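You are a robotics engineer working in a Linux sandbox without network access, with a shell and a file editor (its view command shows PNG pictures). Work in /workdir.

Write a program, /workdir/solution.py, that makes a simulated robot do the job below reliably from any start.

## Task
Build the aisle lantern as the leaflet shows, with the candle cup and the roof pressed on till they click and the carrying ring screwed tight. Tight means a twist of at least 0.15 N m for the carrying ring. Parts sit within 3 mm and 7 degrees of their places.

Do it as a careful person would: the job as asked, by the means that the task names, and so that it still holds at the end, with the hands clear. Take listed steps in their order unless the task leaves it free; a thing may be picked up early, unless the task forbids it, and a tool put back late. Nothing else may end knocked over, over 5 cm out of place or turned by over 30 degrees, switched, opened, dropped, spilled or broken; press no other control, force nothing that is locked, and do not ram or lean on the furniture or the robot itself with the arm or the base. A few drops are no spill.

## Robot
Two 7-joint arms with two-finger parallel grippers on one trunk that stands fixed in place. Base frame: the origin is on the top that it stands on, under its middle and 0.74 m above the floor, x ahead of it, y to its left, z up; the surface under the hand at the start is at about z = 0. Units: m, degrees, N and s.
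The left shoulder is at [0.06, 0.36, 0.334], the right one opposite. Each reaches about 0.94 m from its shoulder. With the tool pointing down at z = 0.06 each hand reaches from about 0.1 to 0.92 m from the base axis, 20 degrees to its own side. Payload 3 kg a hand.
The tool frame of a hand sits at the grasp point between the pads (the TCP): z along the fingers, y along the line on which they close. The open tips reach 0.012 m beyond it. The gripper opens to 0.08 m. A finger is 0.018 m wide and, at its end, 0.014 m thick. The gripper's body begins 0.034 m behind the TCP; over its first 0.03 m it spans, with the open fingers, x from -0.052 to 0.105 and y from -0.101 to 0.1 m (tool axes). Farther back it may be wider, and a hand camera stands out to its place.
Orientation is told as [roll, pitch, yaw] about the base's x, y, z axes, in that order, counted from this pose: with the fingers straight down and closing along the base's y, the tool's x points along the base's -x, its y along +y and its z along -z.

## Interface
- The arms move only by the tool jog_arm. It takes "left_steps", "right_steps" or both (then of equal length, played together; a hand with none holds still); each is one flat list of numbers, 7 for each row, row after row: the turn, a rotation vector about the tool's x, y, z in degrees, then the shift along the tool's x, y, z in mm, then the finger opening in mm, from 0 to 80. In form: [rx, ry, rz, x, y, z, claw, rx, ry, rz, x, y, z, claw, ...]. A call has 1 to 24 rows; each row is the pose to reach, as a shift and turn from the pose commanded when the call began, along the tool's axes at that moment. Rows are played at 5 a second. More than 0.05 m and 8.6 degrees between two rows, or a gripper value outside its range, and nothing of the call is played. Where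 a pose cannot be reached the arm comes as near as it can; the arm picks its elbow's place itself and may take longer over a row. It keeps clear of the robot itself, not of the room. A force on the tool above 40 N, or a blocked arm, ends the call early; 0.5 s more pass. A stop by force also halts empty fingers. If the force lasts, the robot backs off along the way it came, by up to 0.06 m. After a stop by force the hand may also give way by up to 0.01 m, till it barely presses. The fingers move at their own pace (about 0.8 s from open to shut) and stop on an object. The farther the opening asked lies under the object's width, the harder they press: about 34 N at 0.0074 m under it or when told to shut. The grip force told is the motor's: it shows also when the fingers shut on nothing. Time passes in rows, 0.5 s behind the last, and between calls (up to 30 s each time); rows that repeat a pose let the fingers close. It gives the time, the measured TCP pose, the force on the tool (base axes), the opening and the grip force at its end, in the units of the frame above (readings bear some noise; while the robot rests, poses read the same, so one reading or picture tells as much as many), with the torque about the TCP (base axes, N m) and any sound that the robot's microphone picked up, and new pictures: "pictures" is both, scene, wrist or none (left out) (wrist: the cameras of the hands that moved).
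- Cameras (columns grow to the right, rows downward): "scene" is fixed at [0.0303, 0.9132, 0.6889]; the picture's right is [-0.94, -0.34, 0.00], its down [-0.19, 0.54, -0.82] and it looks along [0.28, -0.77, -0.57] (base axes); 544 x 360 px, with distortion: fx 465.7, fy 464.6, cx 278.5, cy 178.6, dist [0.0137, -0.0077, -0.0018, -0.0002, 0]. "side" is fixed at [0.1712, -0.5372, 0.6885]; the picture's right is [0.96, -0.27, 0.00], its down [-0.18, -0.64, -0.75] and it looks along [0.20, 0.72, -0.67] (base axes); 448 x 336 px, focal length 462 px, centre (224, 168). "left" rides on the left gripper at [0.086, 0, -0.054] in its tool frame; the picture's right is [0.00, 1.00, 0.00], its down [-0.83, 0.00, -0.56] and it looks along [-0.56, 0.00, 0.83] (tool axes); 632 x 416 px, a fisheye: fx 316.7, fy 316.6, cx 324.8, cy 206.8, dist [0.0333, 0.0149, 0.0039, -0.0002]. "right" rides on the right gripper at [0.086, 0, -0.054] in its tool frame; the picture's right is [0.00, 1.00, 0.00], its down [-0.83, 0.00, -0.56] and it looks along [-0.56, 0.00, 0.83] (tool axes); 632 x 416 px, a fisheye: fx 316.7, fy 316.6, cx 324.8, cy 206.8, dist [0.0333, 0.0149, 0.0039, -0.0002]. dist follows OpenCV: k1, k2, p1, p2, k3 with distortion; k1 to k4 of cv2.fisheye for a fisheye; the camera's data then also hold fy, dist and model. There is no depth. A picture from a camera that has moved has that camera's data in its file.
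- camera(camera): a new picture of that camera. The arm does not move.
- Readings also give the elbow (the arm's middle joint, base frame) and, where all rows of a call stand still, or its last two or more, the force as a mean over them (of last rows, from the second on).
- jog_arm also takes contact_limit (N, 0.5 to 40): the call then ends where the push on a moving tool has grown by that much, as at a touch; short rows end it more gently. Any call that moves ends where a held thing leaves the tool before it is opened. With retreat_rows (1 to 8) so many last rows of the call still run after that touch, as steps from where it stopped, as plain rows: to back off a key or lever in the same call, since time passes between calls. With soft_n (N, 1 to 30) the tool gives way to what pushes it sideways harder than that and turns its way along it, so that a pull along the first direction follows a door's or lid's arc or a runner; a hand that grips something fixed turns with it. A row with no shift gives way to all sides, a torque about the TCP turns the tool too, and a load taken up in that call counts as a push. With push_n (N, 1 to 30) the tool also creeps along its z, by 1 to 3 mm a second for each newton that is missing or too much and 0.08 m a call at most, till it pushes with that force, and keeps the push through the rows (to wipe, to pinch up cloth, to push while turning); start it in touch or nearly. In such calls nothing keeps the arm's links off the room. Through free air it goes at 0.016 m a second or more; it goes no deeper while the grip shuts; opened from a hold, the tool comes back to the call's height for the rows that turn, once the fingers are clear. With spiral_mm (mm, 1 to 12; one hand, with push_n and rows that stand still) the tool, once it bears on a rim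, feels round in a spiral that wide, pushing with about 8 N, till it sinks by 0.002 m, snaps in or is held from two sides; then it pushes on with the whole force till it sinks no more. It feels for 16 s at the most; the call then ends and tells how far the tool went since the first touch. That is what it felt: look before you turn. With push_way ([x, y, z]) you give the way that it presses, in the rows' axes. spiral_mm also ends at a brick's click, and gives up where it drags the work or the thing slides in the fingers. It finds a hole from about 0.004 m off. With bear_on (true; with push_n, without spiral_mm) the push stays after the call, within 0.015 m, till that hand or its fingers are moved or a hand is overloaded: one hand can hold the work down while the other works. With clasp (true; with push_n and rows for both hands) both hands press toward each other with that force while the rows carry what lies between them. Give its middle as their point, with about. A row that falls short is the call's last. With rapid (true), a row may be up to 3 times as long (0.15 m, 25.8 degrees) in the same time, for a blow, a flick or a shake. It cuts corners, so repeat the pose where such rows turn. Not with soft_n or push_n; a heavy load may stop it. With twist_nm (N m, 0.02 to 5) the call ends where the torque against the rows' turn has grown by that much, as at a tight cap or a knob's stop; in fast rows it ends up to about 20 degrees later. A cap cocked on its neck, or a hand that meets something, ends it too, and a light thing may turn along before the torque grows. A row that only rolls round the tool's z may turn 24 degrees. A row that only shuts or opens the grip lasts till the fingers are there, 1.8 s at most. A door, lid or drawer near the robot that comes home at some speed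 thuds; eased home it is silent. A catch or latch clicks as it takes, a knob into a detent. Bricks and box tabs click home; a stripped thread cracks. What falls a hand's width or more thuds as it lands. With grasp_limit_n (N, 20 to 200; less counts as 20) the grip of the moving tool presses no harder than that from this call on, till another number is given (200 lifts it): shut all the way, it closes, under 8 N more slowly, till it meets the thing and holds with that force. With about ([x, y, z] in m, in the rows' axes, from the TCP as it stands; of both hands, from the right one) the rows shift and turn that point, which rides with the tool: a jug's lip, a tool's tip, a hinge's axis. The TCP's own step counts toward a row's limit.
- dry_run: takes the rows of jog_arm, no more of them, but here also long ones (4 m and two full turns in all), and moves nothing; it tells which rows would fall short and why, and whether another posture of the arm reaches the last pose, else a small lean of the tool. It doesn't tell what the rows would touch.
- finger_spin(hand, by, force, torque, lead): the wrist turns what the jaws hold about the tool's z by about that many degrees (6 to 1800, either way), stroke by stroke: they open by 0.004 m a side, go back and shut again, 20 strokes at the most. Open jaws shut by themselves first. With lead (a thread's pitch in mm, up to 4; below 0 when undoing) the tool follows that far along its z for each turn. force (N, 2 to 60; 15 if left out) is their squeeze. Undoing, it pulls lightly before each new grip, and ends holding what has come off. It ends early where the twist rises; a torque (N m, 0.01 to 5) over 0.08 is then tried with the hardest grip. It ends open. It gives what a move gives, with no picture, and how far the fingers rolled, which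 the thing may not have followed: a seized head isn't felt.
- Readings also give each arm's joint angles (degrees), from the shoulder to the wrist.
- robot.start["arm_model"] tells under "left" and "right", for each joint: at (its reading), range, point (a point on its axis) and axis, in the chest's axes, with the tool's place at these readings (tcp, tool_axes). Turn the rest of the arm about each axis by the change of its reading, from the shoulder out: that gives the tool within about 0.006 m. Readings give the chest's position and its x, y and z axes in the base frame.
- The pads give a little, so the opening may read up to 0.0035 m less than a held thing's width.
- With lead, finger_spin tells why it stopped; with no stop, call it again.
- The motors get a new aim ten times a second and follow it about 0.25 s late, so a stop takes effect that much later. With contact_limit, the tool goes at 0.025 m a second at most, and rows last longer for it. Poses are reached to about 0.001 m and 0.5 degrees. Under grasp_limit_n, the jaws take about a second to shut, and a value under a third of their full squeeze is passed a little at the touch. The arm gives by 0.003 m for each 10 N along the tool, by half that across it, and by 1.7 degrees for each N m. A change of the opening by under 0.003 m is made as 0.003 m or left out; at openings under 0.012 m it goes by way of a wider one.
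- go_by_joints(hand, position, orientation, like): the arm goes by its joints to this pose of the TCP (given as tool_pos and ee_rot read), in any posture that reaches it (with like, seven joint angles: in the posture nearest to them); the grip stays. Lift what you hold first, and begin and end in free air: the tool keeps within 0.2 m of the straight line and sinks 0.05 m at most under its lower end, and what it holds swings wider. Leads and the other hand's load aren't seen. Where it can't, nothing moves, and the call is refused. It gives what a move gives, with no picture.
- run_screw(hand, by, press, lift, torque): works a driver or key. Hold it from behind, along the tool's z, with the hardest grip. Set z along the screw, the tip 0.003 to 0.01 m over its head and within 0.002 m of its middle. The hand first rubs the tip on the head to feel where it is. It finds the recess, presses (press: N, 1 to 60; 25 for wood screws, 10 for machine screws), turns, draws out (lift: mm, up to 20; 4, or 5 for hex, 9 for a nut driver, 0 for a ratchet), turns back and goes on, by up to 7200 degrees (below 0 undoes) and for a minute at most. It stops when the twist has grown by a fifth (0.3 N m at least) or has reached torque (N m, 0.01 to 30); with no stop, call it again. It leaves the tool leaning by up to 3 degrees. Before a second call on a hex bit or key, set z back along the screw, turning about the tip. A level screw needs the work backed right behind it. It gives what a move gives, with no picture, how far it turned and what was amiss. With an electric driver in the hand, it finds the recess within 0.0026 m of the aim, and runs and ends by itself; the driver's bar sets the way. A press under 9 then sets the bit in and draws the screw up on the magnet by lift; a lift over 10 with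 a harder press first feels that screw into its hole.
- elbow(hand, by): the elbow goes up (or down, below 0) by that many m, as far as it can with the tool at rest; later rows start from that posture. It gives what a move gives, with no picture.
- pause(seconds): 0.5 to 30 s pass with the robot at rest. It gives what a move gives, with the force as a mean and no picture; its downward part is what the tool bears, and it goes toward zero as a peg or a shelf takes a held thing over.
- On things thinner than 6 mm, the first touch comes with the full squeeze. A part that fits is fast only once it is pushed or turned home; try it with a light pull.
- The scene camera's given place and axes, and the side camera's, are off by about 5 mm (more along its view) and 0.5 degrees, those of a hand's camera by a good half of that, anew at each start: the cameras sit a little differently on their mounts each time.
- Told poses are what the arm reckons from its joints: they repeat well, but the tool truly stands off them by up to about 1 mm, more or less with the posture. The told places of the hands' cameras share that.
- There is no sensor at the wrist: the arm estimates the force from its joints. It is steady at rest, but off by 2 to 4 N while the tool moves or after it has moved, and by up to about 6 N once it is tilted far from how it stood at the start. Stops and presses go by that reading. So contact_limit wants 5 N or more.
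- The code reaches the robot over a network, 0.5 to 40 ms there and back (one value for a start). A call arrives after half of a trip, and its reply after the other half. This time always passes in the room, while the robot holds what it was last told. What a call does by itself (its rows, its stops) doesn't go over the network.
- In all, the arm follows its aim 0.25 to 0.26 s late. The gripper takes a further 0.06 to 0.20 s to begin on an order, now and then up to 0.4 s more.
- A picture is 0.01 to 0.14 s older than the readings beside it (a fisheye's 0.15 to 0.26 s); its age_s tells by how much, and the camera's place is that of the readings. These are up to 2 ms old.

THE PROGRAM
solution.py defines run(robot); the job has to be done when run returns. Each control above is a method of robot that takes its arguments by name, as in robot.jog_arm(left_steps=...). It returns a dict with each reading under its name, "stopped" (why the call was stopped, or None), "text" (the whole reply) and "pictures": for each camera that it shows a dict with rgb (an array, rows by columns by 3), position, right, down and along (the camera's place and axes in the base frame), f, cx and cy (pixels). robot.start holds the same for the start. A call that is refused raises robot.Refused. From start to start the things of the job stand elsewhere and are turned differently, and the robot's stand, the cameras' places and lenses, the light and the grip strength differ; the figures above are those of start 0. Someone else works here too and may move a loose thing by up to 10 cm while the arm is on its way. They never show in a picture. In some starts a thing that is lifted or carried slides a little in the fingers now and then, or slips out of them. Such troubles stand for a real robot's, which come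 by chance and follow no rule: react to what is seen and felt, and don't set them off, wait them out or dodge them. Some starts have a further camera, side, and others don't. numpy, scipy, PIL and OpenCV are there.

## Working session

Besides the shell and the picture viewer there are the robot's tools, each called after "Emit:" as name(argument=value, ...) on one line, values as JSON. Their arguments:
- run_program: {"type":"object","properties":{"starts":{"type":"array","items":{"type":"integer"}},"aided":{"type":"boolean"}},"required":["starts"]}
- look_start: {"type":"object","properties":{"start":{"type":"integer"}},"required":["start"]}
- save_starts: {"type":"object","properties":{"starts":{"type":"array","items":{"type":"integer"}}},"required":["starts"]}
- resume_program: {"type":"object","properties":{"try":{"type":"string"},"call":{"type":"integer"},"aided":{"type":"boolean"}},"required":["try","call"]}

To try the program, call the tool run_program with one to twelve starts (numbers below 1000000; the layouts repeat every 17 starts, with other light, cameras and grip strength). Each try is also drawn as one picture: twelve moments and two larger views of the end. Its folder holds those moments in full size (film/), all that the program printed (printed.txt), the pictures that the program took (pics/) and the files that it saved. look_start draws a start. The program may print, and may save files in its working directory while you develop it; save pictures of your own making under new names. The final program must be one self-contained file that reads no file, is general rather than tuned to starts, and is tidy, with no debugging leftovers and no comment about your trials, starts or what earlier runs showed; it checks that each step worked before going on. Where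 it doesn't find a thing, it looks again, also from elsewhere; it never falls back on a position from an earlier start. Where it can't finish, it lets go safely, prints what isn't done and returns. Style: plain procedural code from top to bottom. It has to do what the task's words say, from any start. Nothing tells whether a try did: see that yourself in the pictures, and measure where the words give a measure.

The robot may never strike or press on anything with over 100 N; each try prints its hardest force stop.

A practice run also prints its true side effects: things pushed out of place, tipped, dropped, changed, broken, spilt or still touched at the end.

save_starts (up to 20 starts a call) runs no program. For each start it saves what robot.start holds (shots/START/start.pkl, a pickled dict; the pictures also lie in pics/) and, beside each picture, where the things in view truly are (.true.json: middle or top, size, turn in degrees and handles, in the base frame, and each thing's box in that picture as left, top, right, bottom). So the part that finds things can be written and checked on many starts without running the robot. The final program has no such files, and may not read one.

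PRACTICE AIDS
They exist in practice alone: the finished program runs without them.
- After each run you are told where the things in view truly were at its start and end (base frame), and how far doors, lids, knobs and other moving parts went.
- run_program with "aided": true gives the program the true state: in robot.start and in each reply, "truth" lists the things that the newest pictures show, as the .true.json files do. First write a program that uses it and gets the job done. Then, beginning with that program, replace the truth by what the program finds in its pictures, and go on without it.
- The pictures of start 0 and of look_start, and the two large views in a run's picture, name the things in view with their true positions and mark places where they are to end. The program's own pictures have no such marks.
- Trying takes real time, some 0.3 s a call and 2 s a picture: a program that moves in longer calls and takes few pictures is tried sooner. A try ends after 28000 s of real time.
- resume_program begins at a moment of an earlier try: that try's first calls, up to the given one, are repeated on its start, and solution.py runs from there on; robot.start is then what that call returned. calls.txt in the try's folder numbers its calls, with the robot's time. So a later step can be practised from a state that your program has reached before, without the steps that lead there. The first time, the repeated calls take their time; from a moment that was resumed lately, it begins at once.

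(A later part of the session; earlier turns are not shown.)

```bash
cd /workdir; mkdir -p dev view; python3 -c "
import cv2,numpy as np,pickle
for cam in ['scene','left','right','side']:
    ims=[]
    for s in range(17):
        d=pickle.load(open(f'shots/{s}/start.pkl','rb'))
        im=d['pictures'][cam]['rgb'][...,::-1].copy()
        print(cam,s,im.shape,d['pictures'][cam]['f'])
        im=cv2.resize(im,(480,320))
        cv2.putText(im,str(s),(5,20),0,0.7,(0,255,0),2)
        ims.append(im)
    ims+= [np.zeros_like(ims[0])]*3
    cv2.imwrite(f'view/all_{cam}.png',np.vstack([np.hstack(ims[i*4:i*4+4]) for i in range(5)]))
" | awk '{print}' | head -80
```

```text
scene 0 (360, 544, 3) 465.7
scene 1 (360, 544, 3) 432.0
scene 2 (360, 544, 3) 350.4
scene 3 (360, 544, 3) 352.6
scene 4 (360, 544, 3) 440.8
scene 5 (360, 544, 3) 478.1
scene 6 (360, 544, 3) 483.7
scene 7 (360, 544, 3) 483.7
scene 8 (360, 544, 3) 483.7
scene 9 (360, 544, 3) 410.8
scene 10 (360, 544, 3) 353.0
scene 11 (360, 544, 3) 468.7
scene 12 (360, 544, 3) 470.1
scene 13 (360, 544, 3) 449.8
scene 14 (360, 544, 3) 483.7
scene 15 (360, 544, 3) 410.5
scene 16 (360, 544, 3) 483.7
left 0 (416, 632, 3) 316.7
left 1 (416, 632, 3) 316.7
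left 2 (416, 632, 3) 316.7
left 3 (416, 632, 3) 316.7
left 4 (416, 632, 3) 316.7
left 5 (416, 632, 3) 316.7
left 6 (416, 632, 3) 316.7
left 7 (416, 632, 3) 316.7
left 8 (416, 632, 3) 316.7
left 9 (416, 632, 3) 316.7
left 10 (416, 632, 3) 316.7
left 11 (416, 632, 3) 316.7
left 12 (416, 632, 3) 316.7
left 13 (416, 632, 3) 316.7
left 14 (416, 632, 3) 316.7
left 15 (416, 632, 3) 316.7
left 16 (416, 632, 3) 316.7
right 0 (416, 632, 3) 316.7
right 1 (416, 632, 3) 316.7
right 2 (416, 632, 3) 316.7
right 3 (416, 632, 3) 316.7
right 4 (416, 632, 3) 316.7
right 5 (416, 632, 3) 316.7
right 6 (416, 632, 3) 316.7
right 7 (416, 632, 3) 316.7
right 8 (416, 632, 3) 316.7
right 9 (416, 632, 3) 316.7
right 10 (416, 632, 3) 316.7
right 11 (416, 632, 3) 316.7
right 12 (416, 632, 3) 316.7
right 13 (416, 632, 3) 316.7
right 14 (416, 632, 3) 316.7
right 15 (416, 632, 3) 316.7
right 16 (416, 632, 3) 316.7
side 0 (336, 448, 3) 461.6
side 1 (336, 448, 3) 449.7
side 2 (336, 448, 3) 296.2
side 3 (336, 448, 3) 371.1
side 4 (336, 448, 3) 394.0
side 5 (336, 448, 3) 461.6
side 6 (336, 448, 3) 439.6
side 7 (336, 448, 3) 461.6
side 8 (336, 448, 3) 461.6
side 9 (336, 448, 3) 449.9
side 10 (336, 448, 3) 396.4
side 11 (336, 448, 3) 461.6
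side 12 (336, 448, 3) 461.6
side 13 (336, 448, 3) 461.6
side 14 (336, 448, 3) 461.6
side 15 (336, 448, 3) 461.6
side 16 (336, 448, 3) 337.7
```

View /workdir/view/all_scene.png

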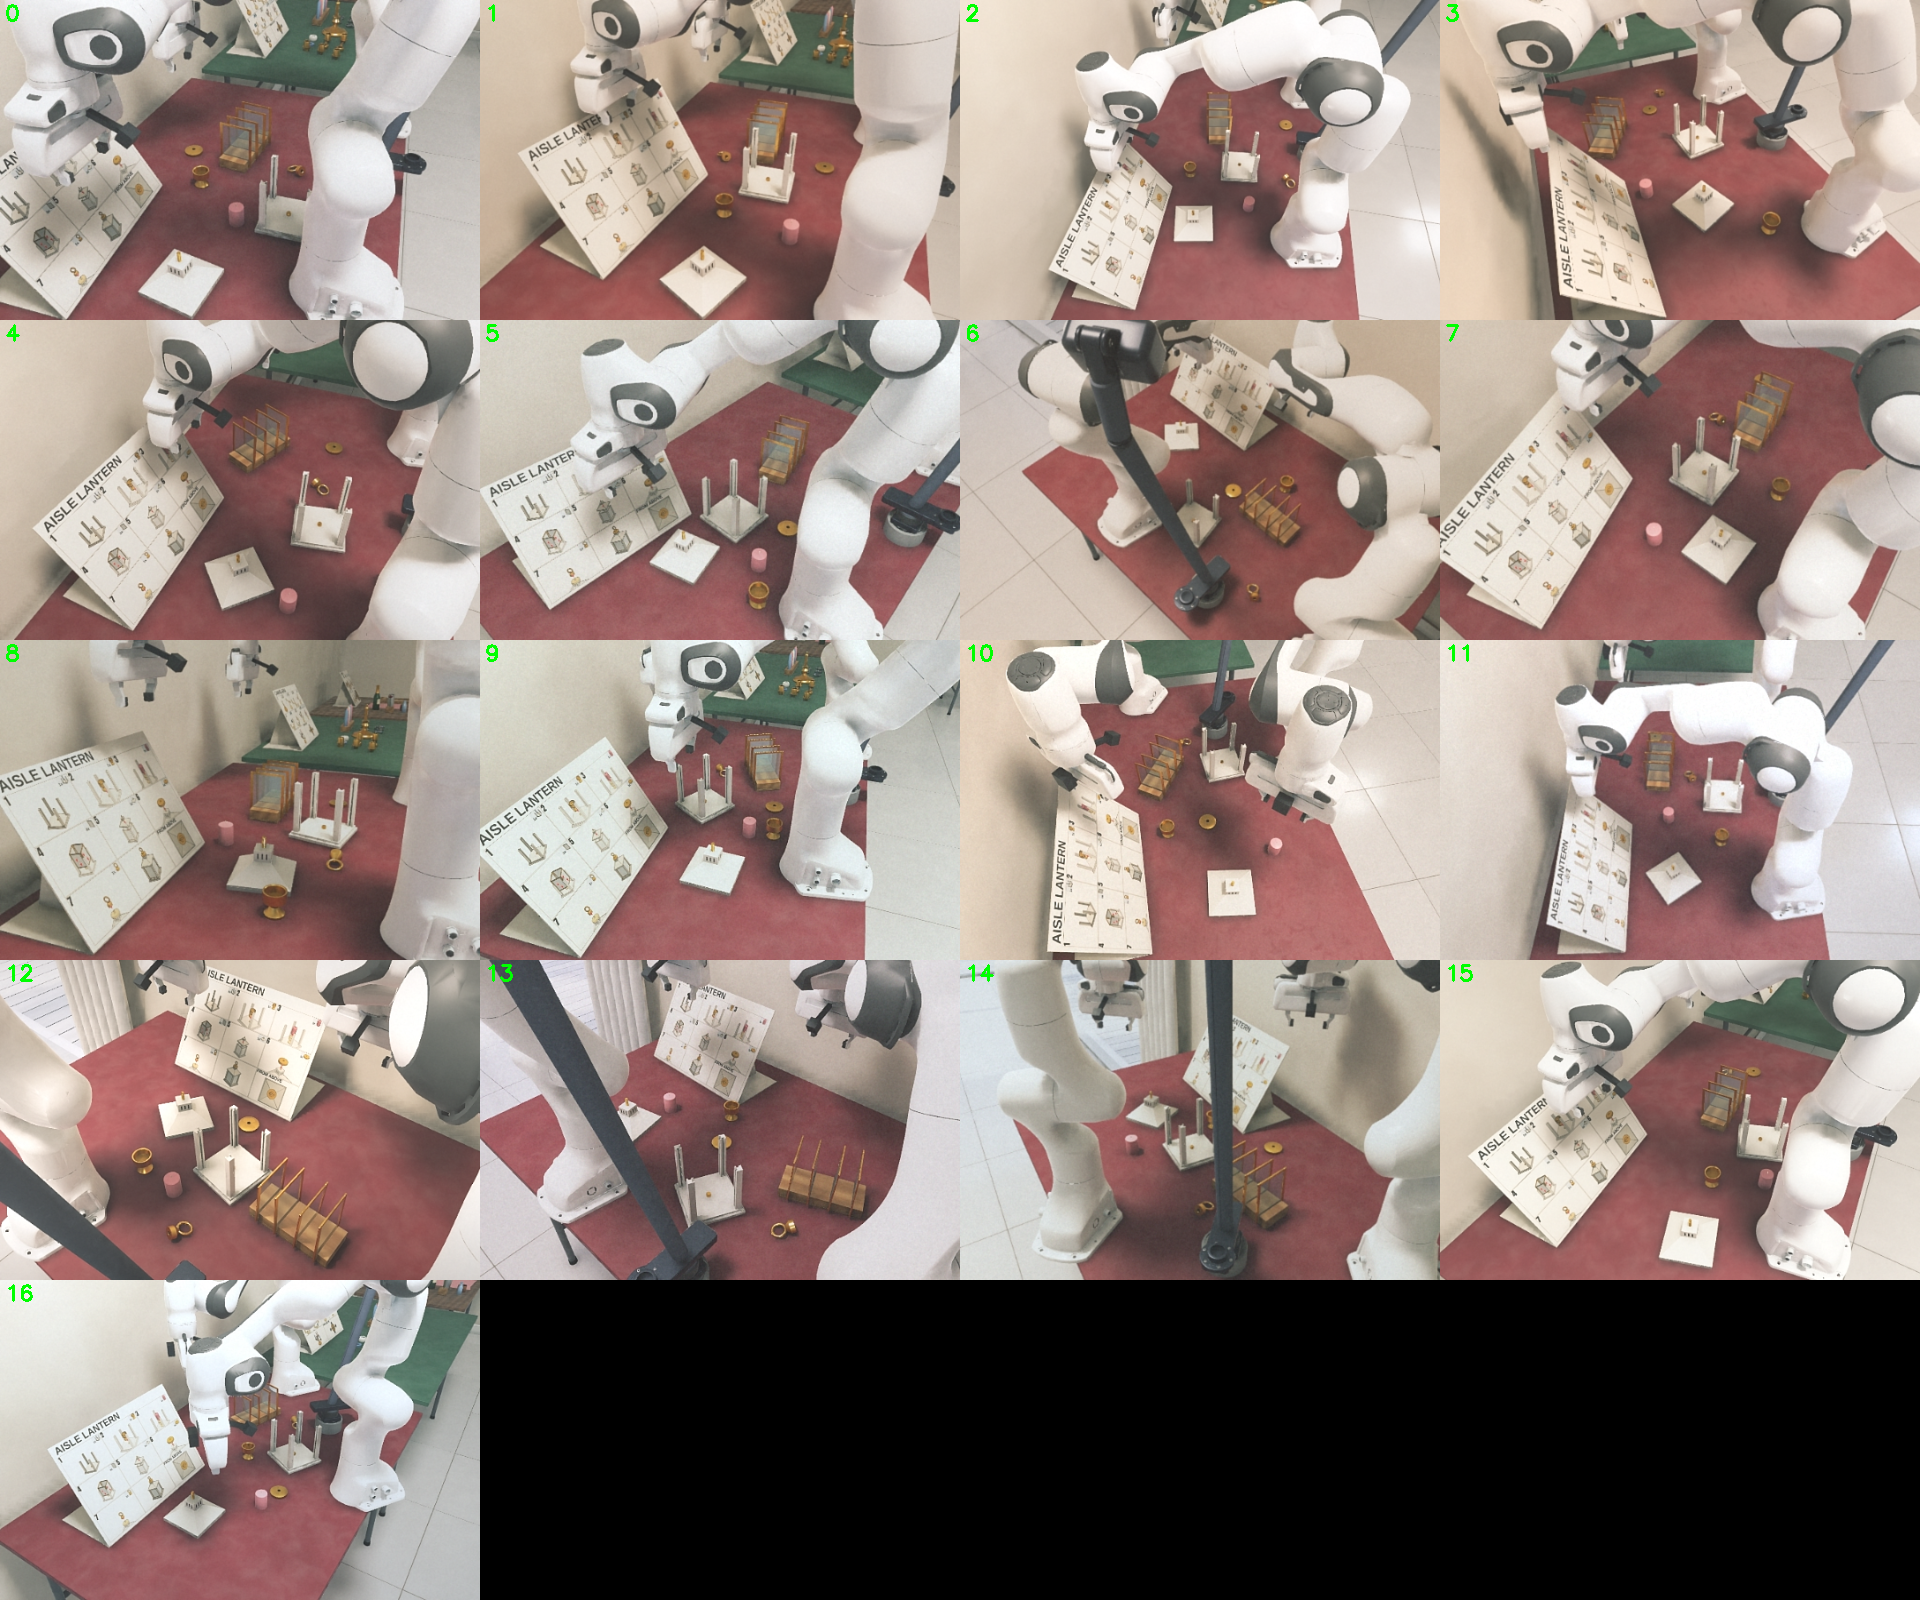

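View /workdir/view/all_left.png

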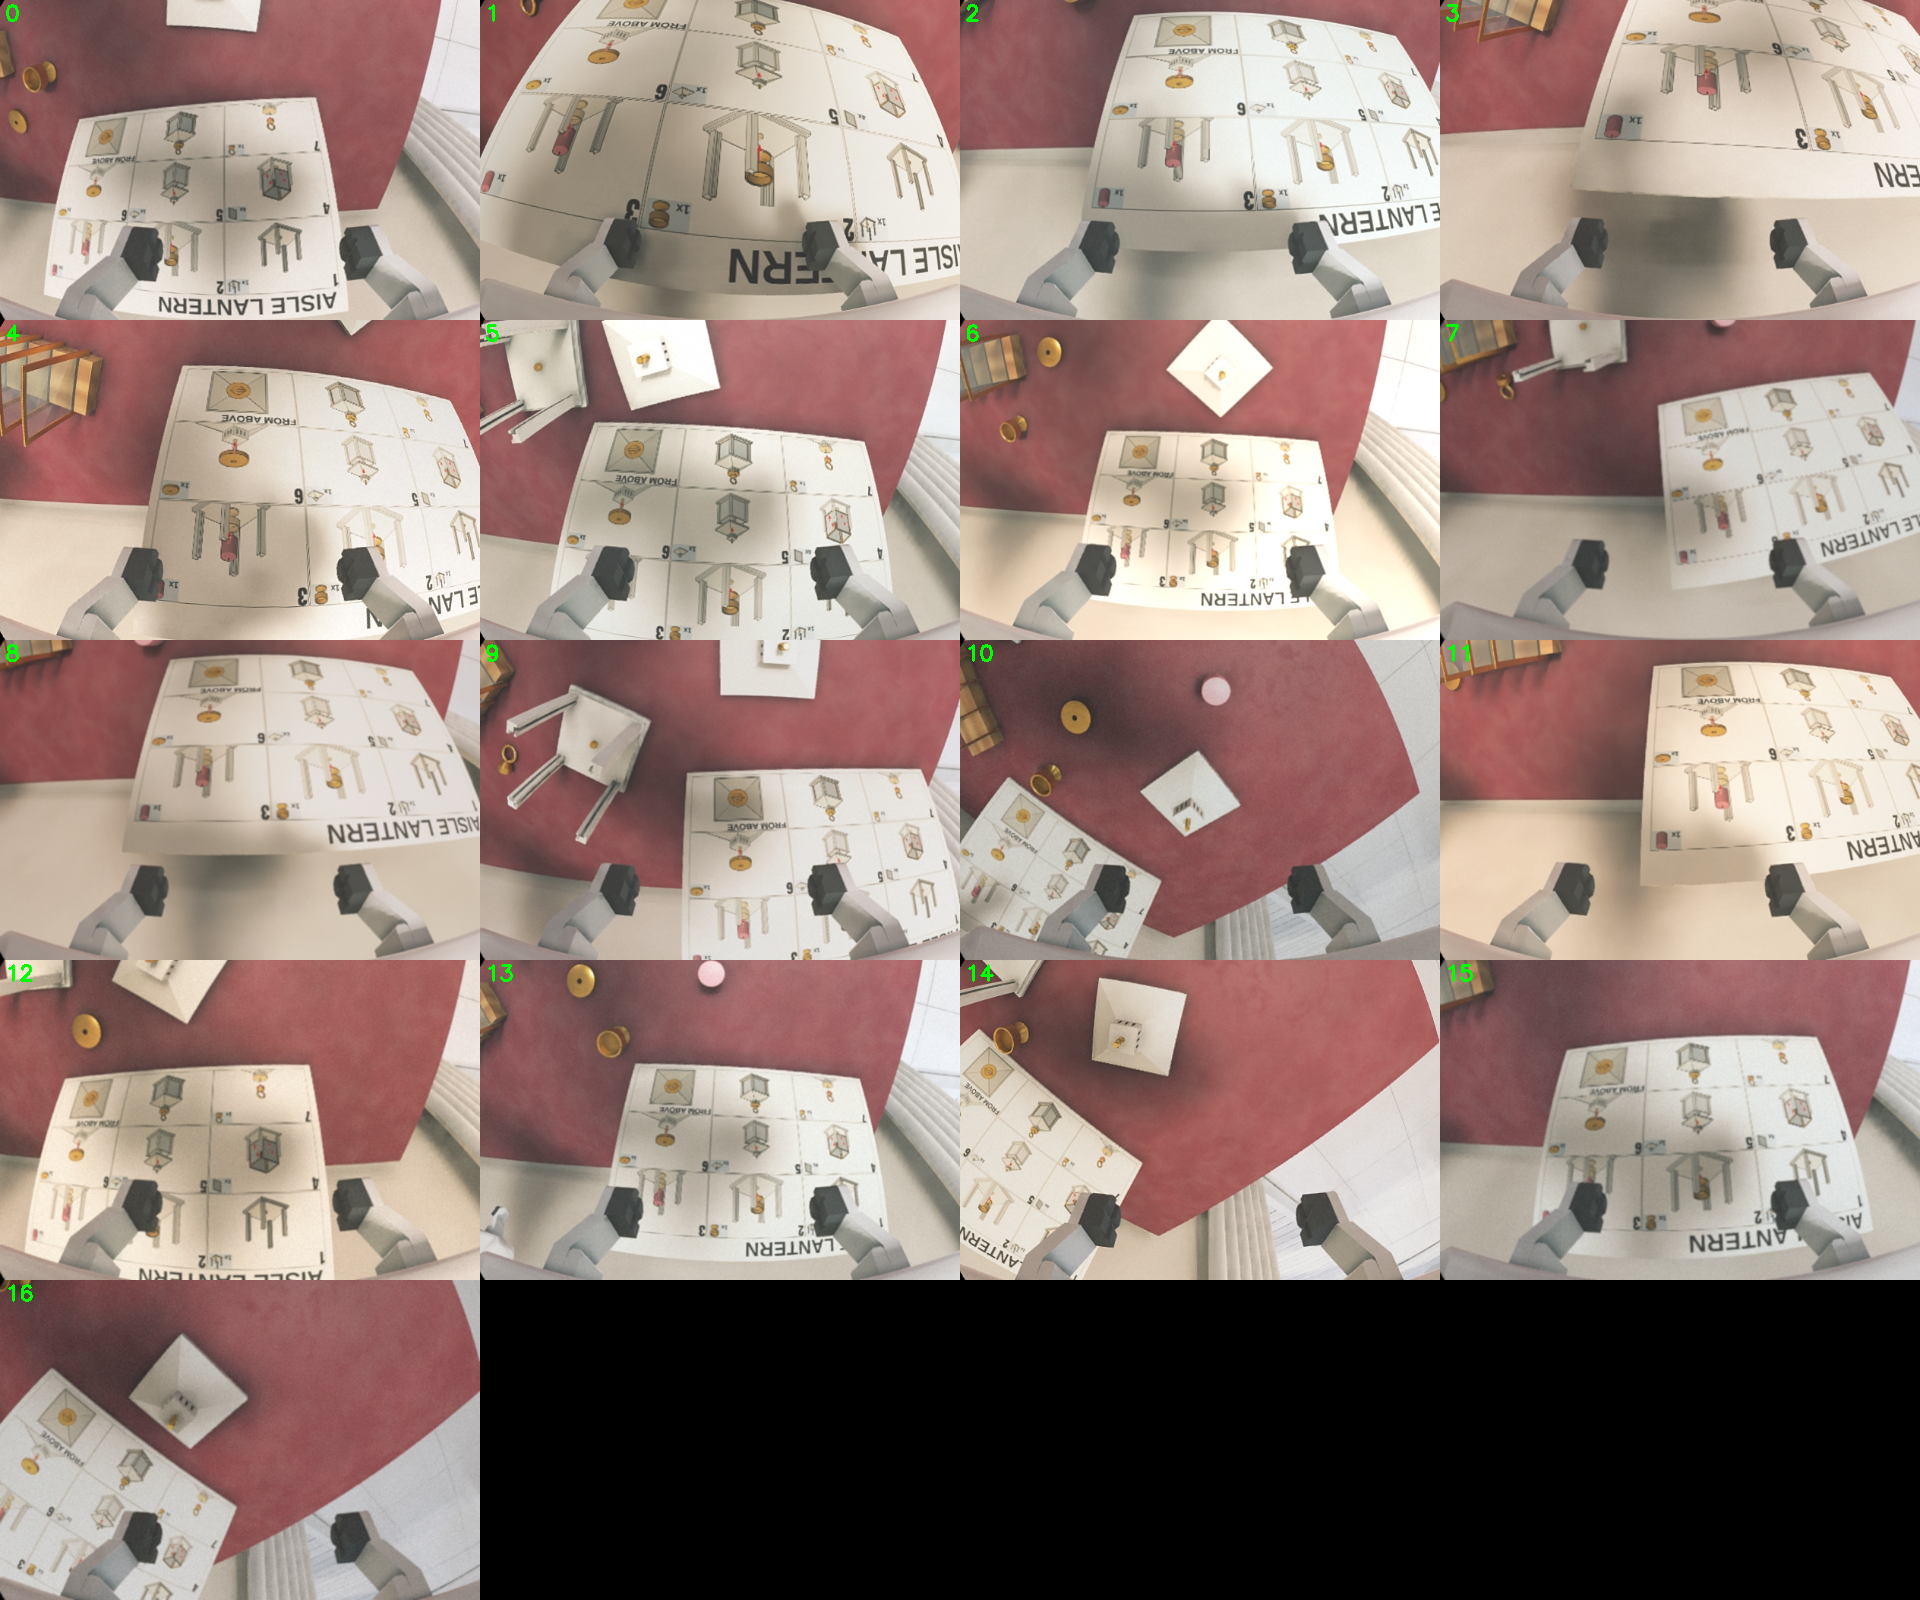

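```bash
cd /workdir; python3 -c "
import cv2,numpy as np
ims=[]
for s in [1,2,4,5]:
    im=cv2.imread(f'shots/{s}/pics/000_left.png')
    im=cv2.resize(im[::-1,::-1],None,fx=1.6,fy=1.6,interpolation=cv2.INTER_CUBIC)
    ims.append(im)
cv2.imwrite('view/leaf.png',np.vstack([np.hstack(ims[:2]),np.hstack(ims[2:])]))
"
```

```text
(no output)
```

View /workdir/view/leaf.png

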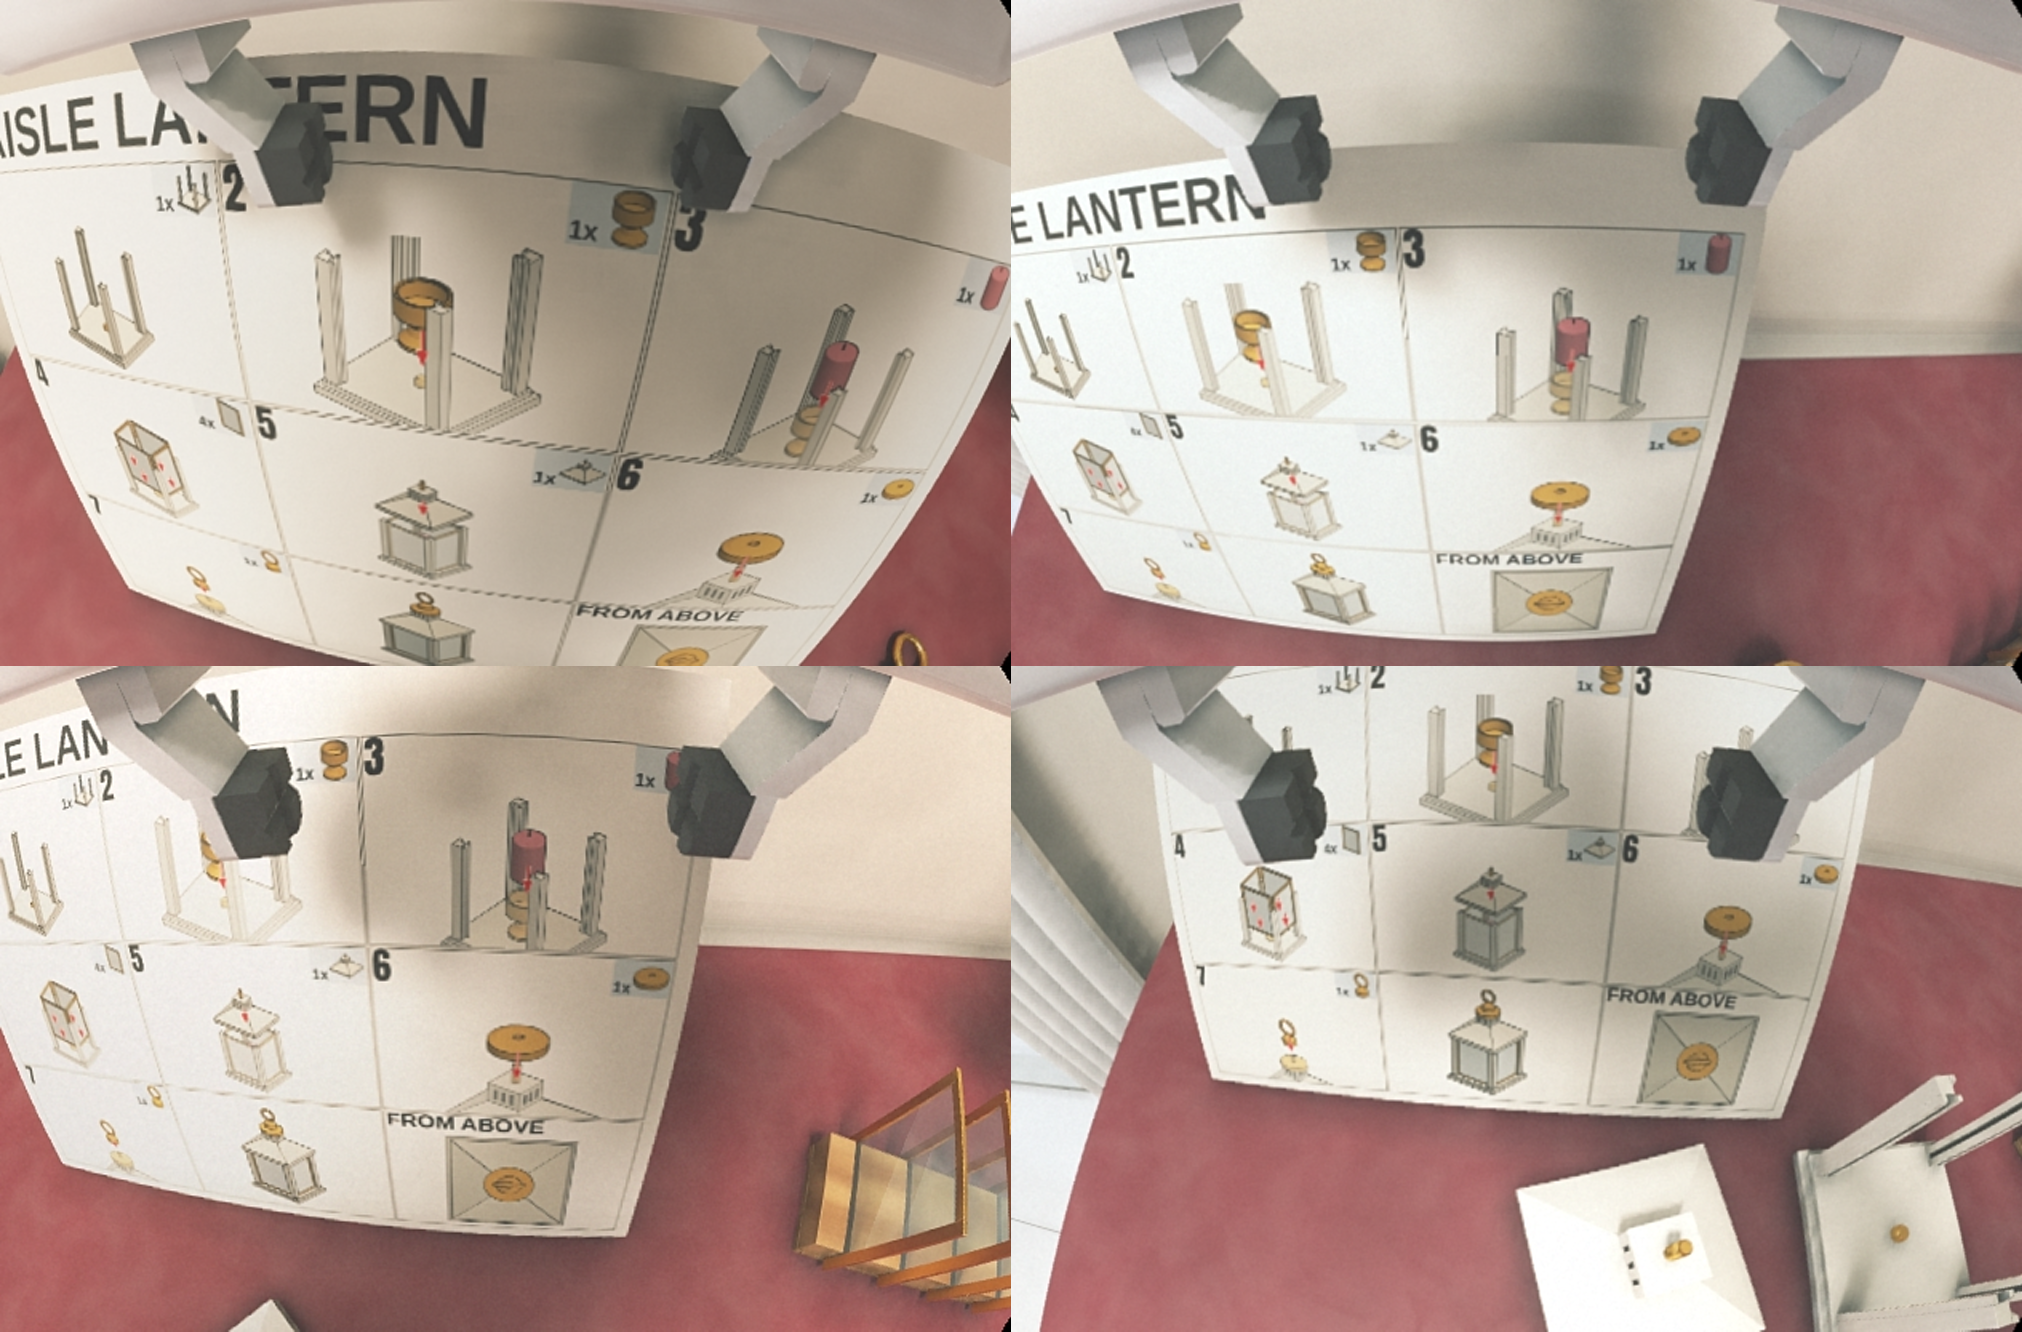

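```bash
cd /workdir; cat > dev/lib.py <<'EOF'
import numpy as np, cv2, pickle, os, time
from scipy.spatial.transform import Rotation as Rot
R0=np.diag([-1.,1,-1])
def rpy(r,p,y): return Rot.from_euler('xyz',[r,p,y],degrees=True).as_matrix()@R0
def to_rpy(R): return Rot.from_matrix(R@R0).as_euler('xyz',degrees=True)
CAM_P=np.array([0.086,0,-0.054])
CAM_R=np.array([[0,1,0],[-0.827,0,-0.5622],[-0.5622,0,0.827]]).T
class Bot:
    def __init__(s,robot):
        s.r=robot; s.last=robot.start; s.log=[]
        s.grip={h:min(80,s.last[h+'_grip_width']*1000) for h in('left','right')}
        s.truth={}
        s.note(robot.start)
    def note(s,r):
        s.last=r
        for t in r.get('truth') or []:
            pass
        return r
    def pose(s,h): return np.array(s.last[h+'_tool_pos']),rpy(*s.last[h+'_ee_rot'])
    def rows(s,h,p,R,grip,step=0.04,turn=8,hold=0):
        p0,Ra=s.pose(h)
        d=Ra.T@(np.array(p)-p0); rv=Rot.from_matrix(Ra.T@R).as_rotvec(degrees=True)
        n=int(max(1,np.ceil(np.linalg.norm(d)/step),np.ceil(np.linalg.norm(rv)/turn)))
        out=[list(rv*k/n)+list(d*1000*k/n)+[grip] for k in range(1,n+1)]
        return out+[out[-1]]*hold
    def move(s,h,p,R=None,grip=None,step=0.04,turn=8,hold=0,quiet=True,**kw):
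        if R is None: R=s.pose(h)[1]
        if grip is not None: s.grip[h]=grip
        for _ in range(8):
            rows=s.rows(h,p,R,s.grip[h],step,turn,hold)
            k=dict(kw)
            if len(rows)>24: k.pop('pictures',None)
            r=s.note(s.r.jog_arm(**{h+'_steps':[float(v) for row in rows[:24] for v in row]},**k))
            if r['stopped'] or len(rows)<=24: break
        e=np.linalg.norm(s.pose(h)[0]-p)
        if r['stopped'] or e>0.003 or not quiet: print('move',h,np.round(p,4),'err %.4f'%e,'stopped',r['stopped'],'|',extra(r))
        return r
    def joints(s,h,p,R,**kw):
        return s.note(s.r.go_by_joints(hand=h,position=[float(v) for v in p],orientation=[float(v) for v in to_rpy(R)],**kw))
    def set_grip(s,h,g,n=2,**kw):
        s.grip[h]=g
        return s.note(s.r.jog_arm(**{h+'_steps':[0,0,0,0,0,0,g]*n},**kw))
    def snap(s,cam,tag=''):
        r=s.note(s.r.camera(camera=cam))
        s.log.append((tag,cam,{k:v for k,v in r.items()}))
        return r['pictures'][cam]
    def save(s,name='log.pkl'):
        pickle.dump(s.log,open(name,'wb'))
    def show(s,h,tag=''):
        r=s.last
        print(tag,'t',r['time_s'],'pos',r[h+'_tool_pos'],'rot',r[h+'_ee_rot'],'F',r[h+'_ft_force'],'T',r[h+'_ft_torque'],'w',r[h+'_grip_width'],'g',r[h+'_grasp_force'],'stop',r['stopped'],'|',extra(r))
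def extra(r):
    return ' / '.join(l for l in r['text'].split('\n') if not l.startswith(('time_s','left_','right_','chest')))
def view_pose(target,dist,yaw,tilt):
    """tool pose so the camera's axis hits target; tilt = camera's angle from straight down"""
    R=rpy(0,34.2-tilt,0); R=Rot.from_euler('z',yaw,degrees=True).as_matrix()@R
    c=np.array(target)-dist*(R@CAM_R[:,2])
    return c-R@CAM_P,R
EOF
cat > solution.py <<'EOF'
import sys,os
sys.path.insert(0,'/workdir/dev')
from lib import *
def run(robot):
    print(os.getcwd(), [m for m in dir(robot) if not m.startswith('_')])
    b=Bot(robot)
    print(robot.start['truth'])
    T={t['name']:t for t in robot.start['truth']}
    c=np.array(T['lantern frame']['centre']); fy=T['lantern frame']['yaw']
    h='right'
    p,R=b.pose(h)
    b.move(h,[0.45,-0.2,0.35],rpy(0,0,0),quiet=False)
    print(b.last['text'])
    for yaw in (5,50,95,140):
        for tilt,d,z in ((0,0.2,0.1),(34,0.19,0.12)):
            p,R=view_pose([c[0],c[1],z],d,yaw,tilt)
            b.move(h,p,R); b.snap(h,'frame')
    print(b.last['text'])
    b.snap('scene'); b.snap('side')
    b.save()
EOF
```

```text
(no output)
```

Emit:
run_program(starts=[1], aided=true)

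```text
start 1: the program crashed; ended at 4 s after 3 calls; force stops 0; side effects: none; picture: runs/002_start1/film.png
truly, at the start (base frame, m): lantern frame middle [0.324, 0.023, 0.072], turned 5.0 degrees; votive candle middle [0.218, 0.204, 0.026], turned 6.0 degrees; lantern pane middle [0.38, -0.096, 0.07], turned 5.0 degrees; lantern pane middle [0.384, -0.14, 0.07], turned 5.0 degrees; lantern pane middle [0.388, -0.191, 0.07], turned 5.0 degrees; lantern pane middle [0.392, -0.236, 0.07], turned 5.0 degrees; chimney hood middle [0.19, -0.112, 0.006], turned 166.0 degrees; candle cup middle [0.393, 0.176, 0.024], turned 132.0 degrees; lantern roof middle [0.356, 0.386, 0.046], turned 158.0 degrees; carrying ring middle [0.49, -0.063, 0.01], turned 41.0 degrees; leaflet middle [0.618, 0.239, 0.133], turned -97.0 degrees; pane block middle [0.386, -0.166, 0.016], turned -85.0 degrees
truly, at the end (base frame, m): lantern frame middle [0.324, 0.023, 0.072], turned 5.0 degrees; votive candle middle [0.218, 0.204, 0.026], turned 6.0 degrees; lantern pane middle [0.38, -0.096, 0.07], turned 5.0 degrees; lantern pane middle [0.384, -0.14, 0.07], turned 5.0 degrees; lantern pane middle [0.388, -0.191, 0.07], turned 5.0 degrees; lantern pane middle [0.392, -0.236, 0.07], turned 5.0 degrees; chimney hood middle [0.19, -0.112, 0.006], turned 166.0 degrees; candle cup middle [0.393, 0.176, 0.024], turned 132.0 degrees; lantern roof middle [0.356, 0.386, 0.046], turned 158.0 degrees; carrying ring middle [0.49, -0.063, 0.01], turned 41.0 degrees; leaflet middle [0.618, 0.239, 0.133], turned -97.0 degrees; pane block middle [0.386, -0.166, 0.016], turned -85.0 degrees
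p_z': [0.008, 0.131]}, {'name': 'chimney hood', 'centre': [0.19, -0.112, 0.006], 'size': [0.054, 0.054, 0.012], 'yaw': 166.0, 'tilt': 0, 'foot_top_z': [0.0, 0.012]}, {'name': 'candle cup', 'centre': [0.393, 0.176, 0.024], 'size': [0.045, 0.045, 0.048], 'yaw': 132.0, 'tilt': 0, 'foot_top_z': [0.0, 0.048]}, {'name': 'lantern roof', 'centre': [0.356, 0.386, 0.046], 'size': [0.126, 0.126, 0.092], 'yaw': 158.0, 'tilt': 0, 'foot_top_z': [0.0, 0.092]}, {'name': 'carrying ring', 'centre': [0.49, -0.063, 0.01], 'size': [0.038, 0.028, 0.055], 'yaw': 41.0, 'tilt': 107, 'foot_top_z': [-0.012, 0.032]}, {'name': 'leaflet', 'centre': [0.618, 0.239, 0.133], 'size': [0.42, 0.193, 0.265], 'yaw': -97.0, 'tilt': 0, 'foot_top_z': [0.0, 0.265]}, {'name': 'pane block', 'centre': [0.386, -0.166, 0.016], 'size': [0.192, 0.08, 0.032], 'yaw': -85.0, 'tilt': 0, 'foot_top_z': [0.0, 0.032]}]
move right [ 0.45 -0.2   0.35] err 0.0004 stopped None | right joints allow a turn about the tool's z of: [150.0, -280.0]
time_s: 1.5
left_tool_pos: [0.6335, 0.2135, 0.263]
left_ee_rot: [0.0, 0.0, -0.1]
left_ft_force: [-1.4, 0.3, 0.5]
left_ft_torque: [0.05, -0.13, -0.03]
left_grip_width: 0.08
left_grasp_force: 0.1
left_joint angles: [9.2, 11.6, 5.3, 114.2, -1.3, 54.2, 15.1]
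left_elbow: [0.2011, 0.329, 0.6271]
right_tool_pos: [0.4499, -0.1996, 0.3501]
right_ee_rot: [0.0, -0.2, -0.1]
right_ft_force: [-0.1, 0.5, 0.1]
right_ft_torque: [-0.2, -0.05, -0.04]
right_grip_width: 0.08
right_grasp_force: 0.1
right_joint angles: [15.1, -23.0, 6.7, 139.8, 2.9, 62.9, 20.1]
right_elbow: [0.011, -0.3632, 0.657]
right joints allow a turn about the tool's z of: [150.0, -280.0]
chest position: [-0.0001, -0.0001, 0.3338]
chest axes: [[1.0, -0.0001, 0.0], [0.0001, 1.0, 0.0], [0.0, 0.0, 1.0]]
Traceback (most recent call last):
  File "solution.py", line 17, in run
    b.move(h,p,R); b.snap(h,'frame')
    ~~~~~~^^^^^^^
  File "/workdir/dev/lib.py", line 30, in move
    rows=s.rows(h,p,R,s.grip[h],step,turn,hold)
  File "/workdir/dev/lib.py", line 21, in rows
    p0,Ra=s.pose(h)
          ~~~~~~^^^
  File "/workdir/dev/lib.py", line 19, in pose
    def pose(s,h): return np.array(s.last[h+'_tool_pos']),rpy(*s.last[h+'_ee_rot'])
                                   ~~~~~~^^^^^^^^^^^^^^^
KeyError: 'right_tool_pos'
```

```bash
cd /workdir; python3 - <<'EOF'
s=open('dev/lib.py').read()
s=s.replace("""        r=s.note(s.r.camera(camera=cam))
        s.log.append((tag,cam,{k:v for k,v in r.items()}))""","""        r=s.r.camera(camera=cam)
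        s.log.append((tag,cam,{**s.last,**r}))""")
open('dev/lib.py','w').write(s)
s=open('solution.py').read()
s=s.replace("    print(robot.start['truth'])\n","").replace("    print(b.last['text'])\n","")
open('solution.py','w').write(s)
EOF
```

```text
(no output)
```

Emit:
run_program(starts=[1], aided=true)

```text
start 1: the program ran to its end; ended at 16 s after 19 calls; force stops 0; side effects: none; picture: runs/003_start1/film.png
truly, at the start (base frame, m): lantern frame middle [0.324, 0.023, 0.072], turned 5.0 degrees; votive candle middle [0.218, 0.204, 0.026], turned 6.0 degrees; lantern pane middle [0.38, -0.096, 0.07], turned 5.0 degrees; lantern pane middle [0.384, -0.14, 0.07], turned 5.0 degrees; lantern pane middle [0.388, -0.191, 0.07], turned 5.0 degrees; lantern pane middle [0.392, -0.236, 0.07], turned 5.0 degrees; chimney hood middle [0.19, -0.112, 0.006], turned 166.0 degrees; candle cup middle [0.393, 0.176, 0.024], turned 132.0 degrees; lantern roof middle [0.356, 0.386, 0.046], turned 158.0 degrees; carrying ring middle [0.49, -0.063, 0.01], turned 41.0 degrees; leaflet middle [0.618, 0.239, 0.133], turned -97.0 degrees; pane block middle [0.386, -0.166, 0.016], turned -85.0 degrees
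truly, at the end (base frame, m): lantern frame middle [0.272, 0.002, 0.072], turned 5.0 degrees; votive candle middle [0.218, 0.204, 0.026], turned 6.0 degrees; lantern pane middle [0.38, -0.096, 0.07], turned 5.0 degrees; lantern pane middle [0.384, -0.14, 0.07], turned 5.0 degrees; lantern pane middle [0.388, -0.191, 0.07], turned 5.0 degrees; lantern pane middle [0.392, -0.236, 0.07], turned 5.0 degrees; chimney hood middle [0.19, -0.112, 0.006], turned 166.0 degrees; candle cup middle [0.393, 0.176, 0.024], turned 132.0 degrees; lantern roof middle [0.356, 0.386, 0.046], turned 158.0 degrees; carrying ring middle [0.49, -0.063, 0.01], turned 41.0 degrees; leaflet middle [0.618, 0.239, 0.133], turned -97.0 degrees; pane block middle [0.386, -0.166, 0.016], turned -85.0 degrees
/workdir/runs/003_start1 ['Refused', 'start']
move right [ 0.45 -0.2   0.35] err 0.0004 stopped None | right joints allow a turn about the tool's z of: [150.0, -280.0]
```

View /workdir/runs/003_start1/film.png

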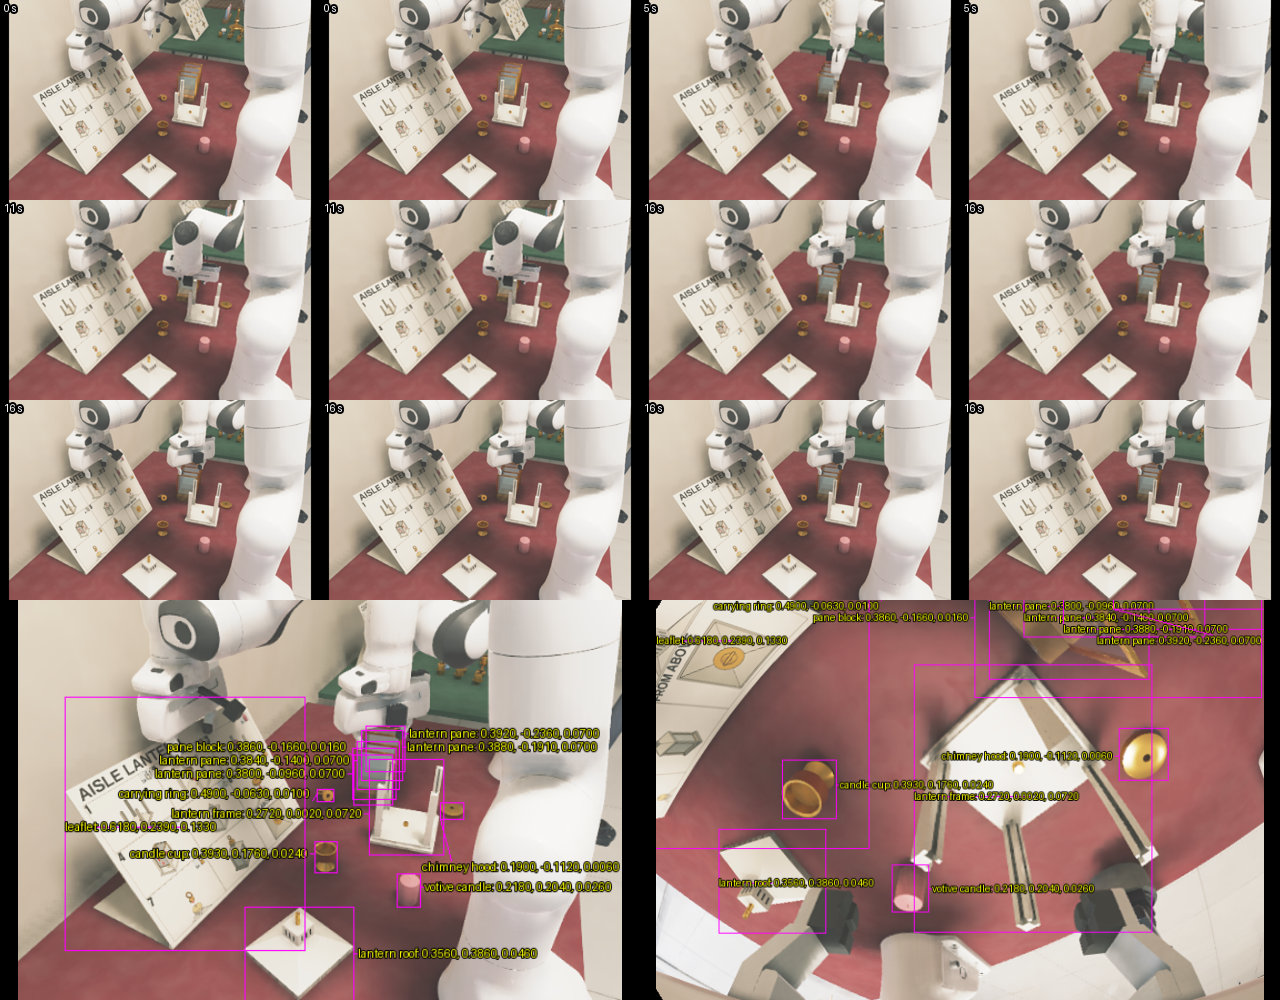

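```bash
cd /workdir/runs/003_start1; ls -R . | head -70; cat calls.txt | cut -c1-250
```

```text
.:
calls.txt
film
film.png
log.pkl
pics
printed.txt
solution.py

./film:
00_0s.png
01_0s.png
02_5s.png
03_5s.png
04_11s.png
05_11s.png
06_16s.png
07_16s.png
08_16s.png
09_16s.png
10_16s.png
11_16s.png

./pics:
000_left.json
000_left.png
000_right.json
000_right.png
000_scene.json
000_scene.png
000_side.json
000_side.png
003_right.json
003_right.png
006_right.json
006_right.png
008_right.json
008_right.png
010_right.json
010_right.png
013_right.json
013_right.png
015_right.json
015_right.png
017_right.json
017_right.png
020_right.json
020_right.png
021_scene.json
021_scene.png
022_side.json
022_side.png
1 1.5 s jog_arm
2 3.6 s jog_arm
3 3.6 s camera
4 5.2 s jog_arm
5 5.2 s camera
6 7.3 s jog_arm
7 7.3 s camera
8 8.8 s jog_arm
9 8.8 s camera
10 10.8 s jog_arm
11 10.8 s camera
12 12.3 s jog_arm
13 12.3 s camera
14 14.2 s jog_arm
15 14.3 s camera
16 15.8 s jog_arm
17 15.8 s camera
18 15.8 s camera
19 15.8 s camera
```

```bash
cd /workdir; cat > dev/sheet.py <<'EOF'
import sys,pickle,cv2,numpy as np
def sheet(ims,out,cols=3,scale=1.0,labels=None):
    ims=[cv2.resize(i,None,fx=scale,fy=scale,interpolation=cv2.INTER_CUBIC if scale>=1 else cv2.INTER_AREA) for i in ims]
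    H=max(i.shape[0] for i in ims);W=max(i.shape[1] for i in ims)
    rows=(len(ims)+cols-1)//cols
    S=np.zeros((H*rows,W*cols,3),np.uint8)
    for k,i in enumerate(ims):
        y,x=k//cols*H,k%cols*W
        S[y:y+i.shape[0],x:x+i.shape[1]]=i
        cv2.putText(S,str(labels[k] if labels else k),(x+5,y+20),0,0.6,(0,255,0),2)
    cv2.imwrite(out,S)
if __name__=='__main__':
    L=pickle.load(open(sys.argv[1],'rb'))
    idx=eval(sys.argv[2]) if len(sys.argv)>2 and sys.argv[2]!='all' else range(len(L))
    cols=int(sys.argv[3]) if len(sys.argv)>3 else 3
    sc=float(sys.argv[4]) if len(sys.argv)>4 else 1
    crop=eval(sys.argv[5]) if len(sys.argv)>5 else None
    ims=[L[i][2]['pictures'][L[i][1]]['rgb'][...,::-1] for i in idx]
    if crop: ims=[i[crop[1]:crop[3],crop[0]:crop[2]] for i in ims]
    sheet(ims,'view/s.png',cols,sc,[f'{i} {L[i][0]}' for i in idx])
EOF
python3 dev/sheet.py runs/003_start1/log.pkl "range(9)"; python3 -c "
import pickle
L=pickle.load(open('runs/003_start1/log.pkl','rb'))
for tag,cam,r in L:
    print(r['time_s'],r['right_tool_pos'],r['right_ee_rot'],[t['centre'] for t in r['truth'] if t['name']=='lantern frame'])
print(L[0][2]['text'])
"
```

```text
3.6 [0.364, 0.0268, 0.2075] [0.1, 34.4, 5.1] [[0.3, 0.014, 0.072]]
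5.2 [0.303, 0.0204, 0.2236] [0.1, -0.1, 4.9] [[0.272, 0.002, 0.072]]
7.3 [0.3511, 0.054, 0.2056] [0.3, 34.5, 50.3] [[0.272, 0.002, 0.072]]
8.8 [0.3098, 0.0075, 0.2236] [-0.1, 0.1, 50.0] [[0.272, 0.002, 0.072]]
10.8 [0.3213, 0.0634, 0.2068] [-0.1, 34.4, 94.9] [[0.272, 0.002, 0.072]]
12.3 [0.3251, 0.003, 0.2229] [0.0, 0.2, 95.3] [[0.272, 0.002, 0.072]]
14.2 [0.2934, 0.0492, 0.2079] [0.1, 34.2, 140.0] [[0.272, 0.002, 0.072]]
15.8 [0.3395, 0.01, 0.2226] [-0.1, 0.0, 140.0] [[0.272, 0.002, 0.072]]
15.8 [0.3395, 0.01, 0.2226] [-0.1, 0.0, 140.0] [[0.272, 0.002, 0.072]]
15.8 [0.3395, 0.01, 0.2226] [-0.1, 0.0, 140.0] [[0.272, 0.002, 0.072]]
taken
```

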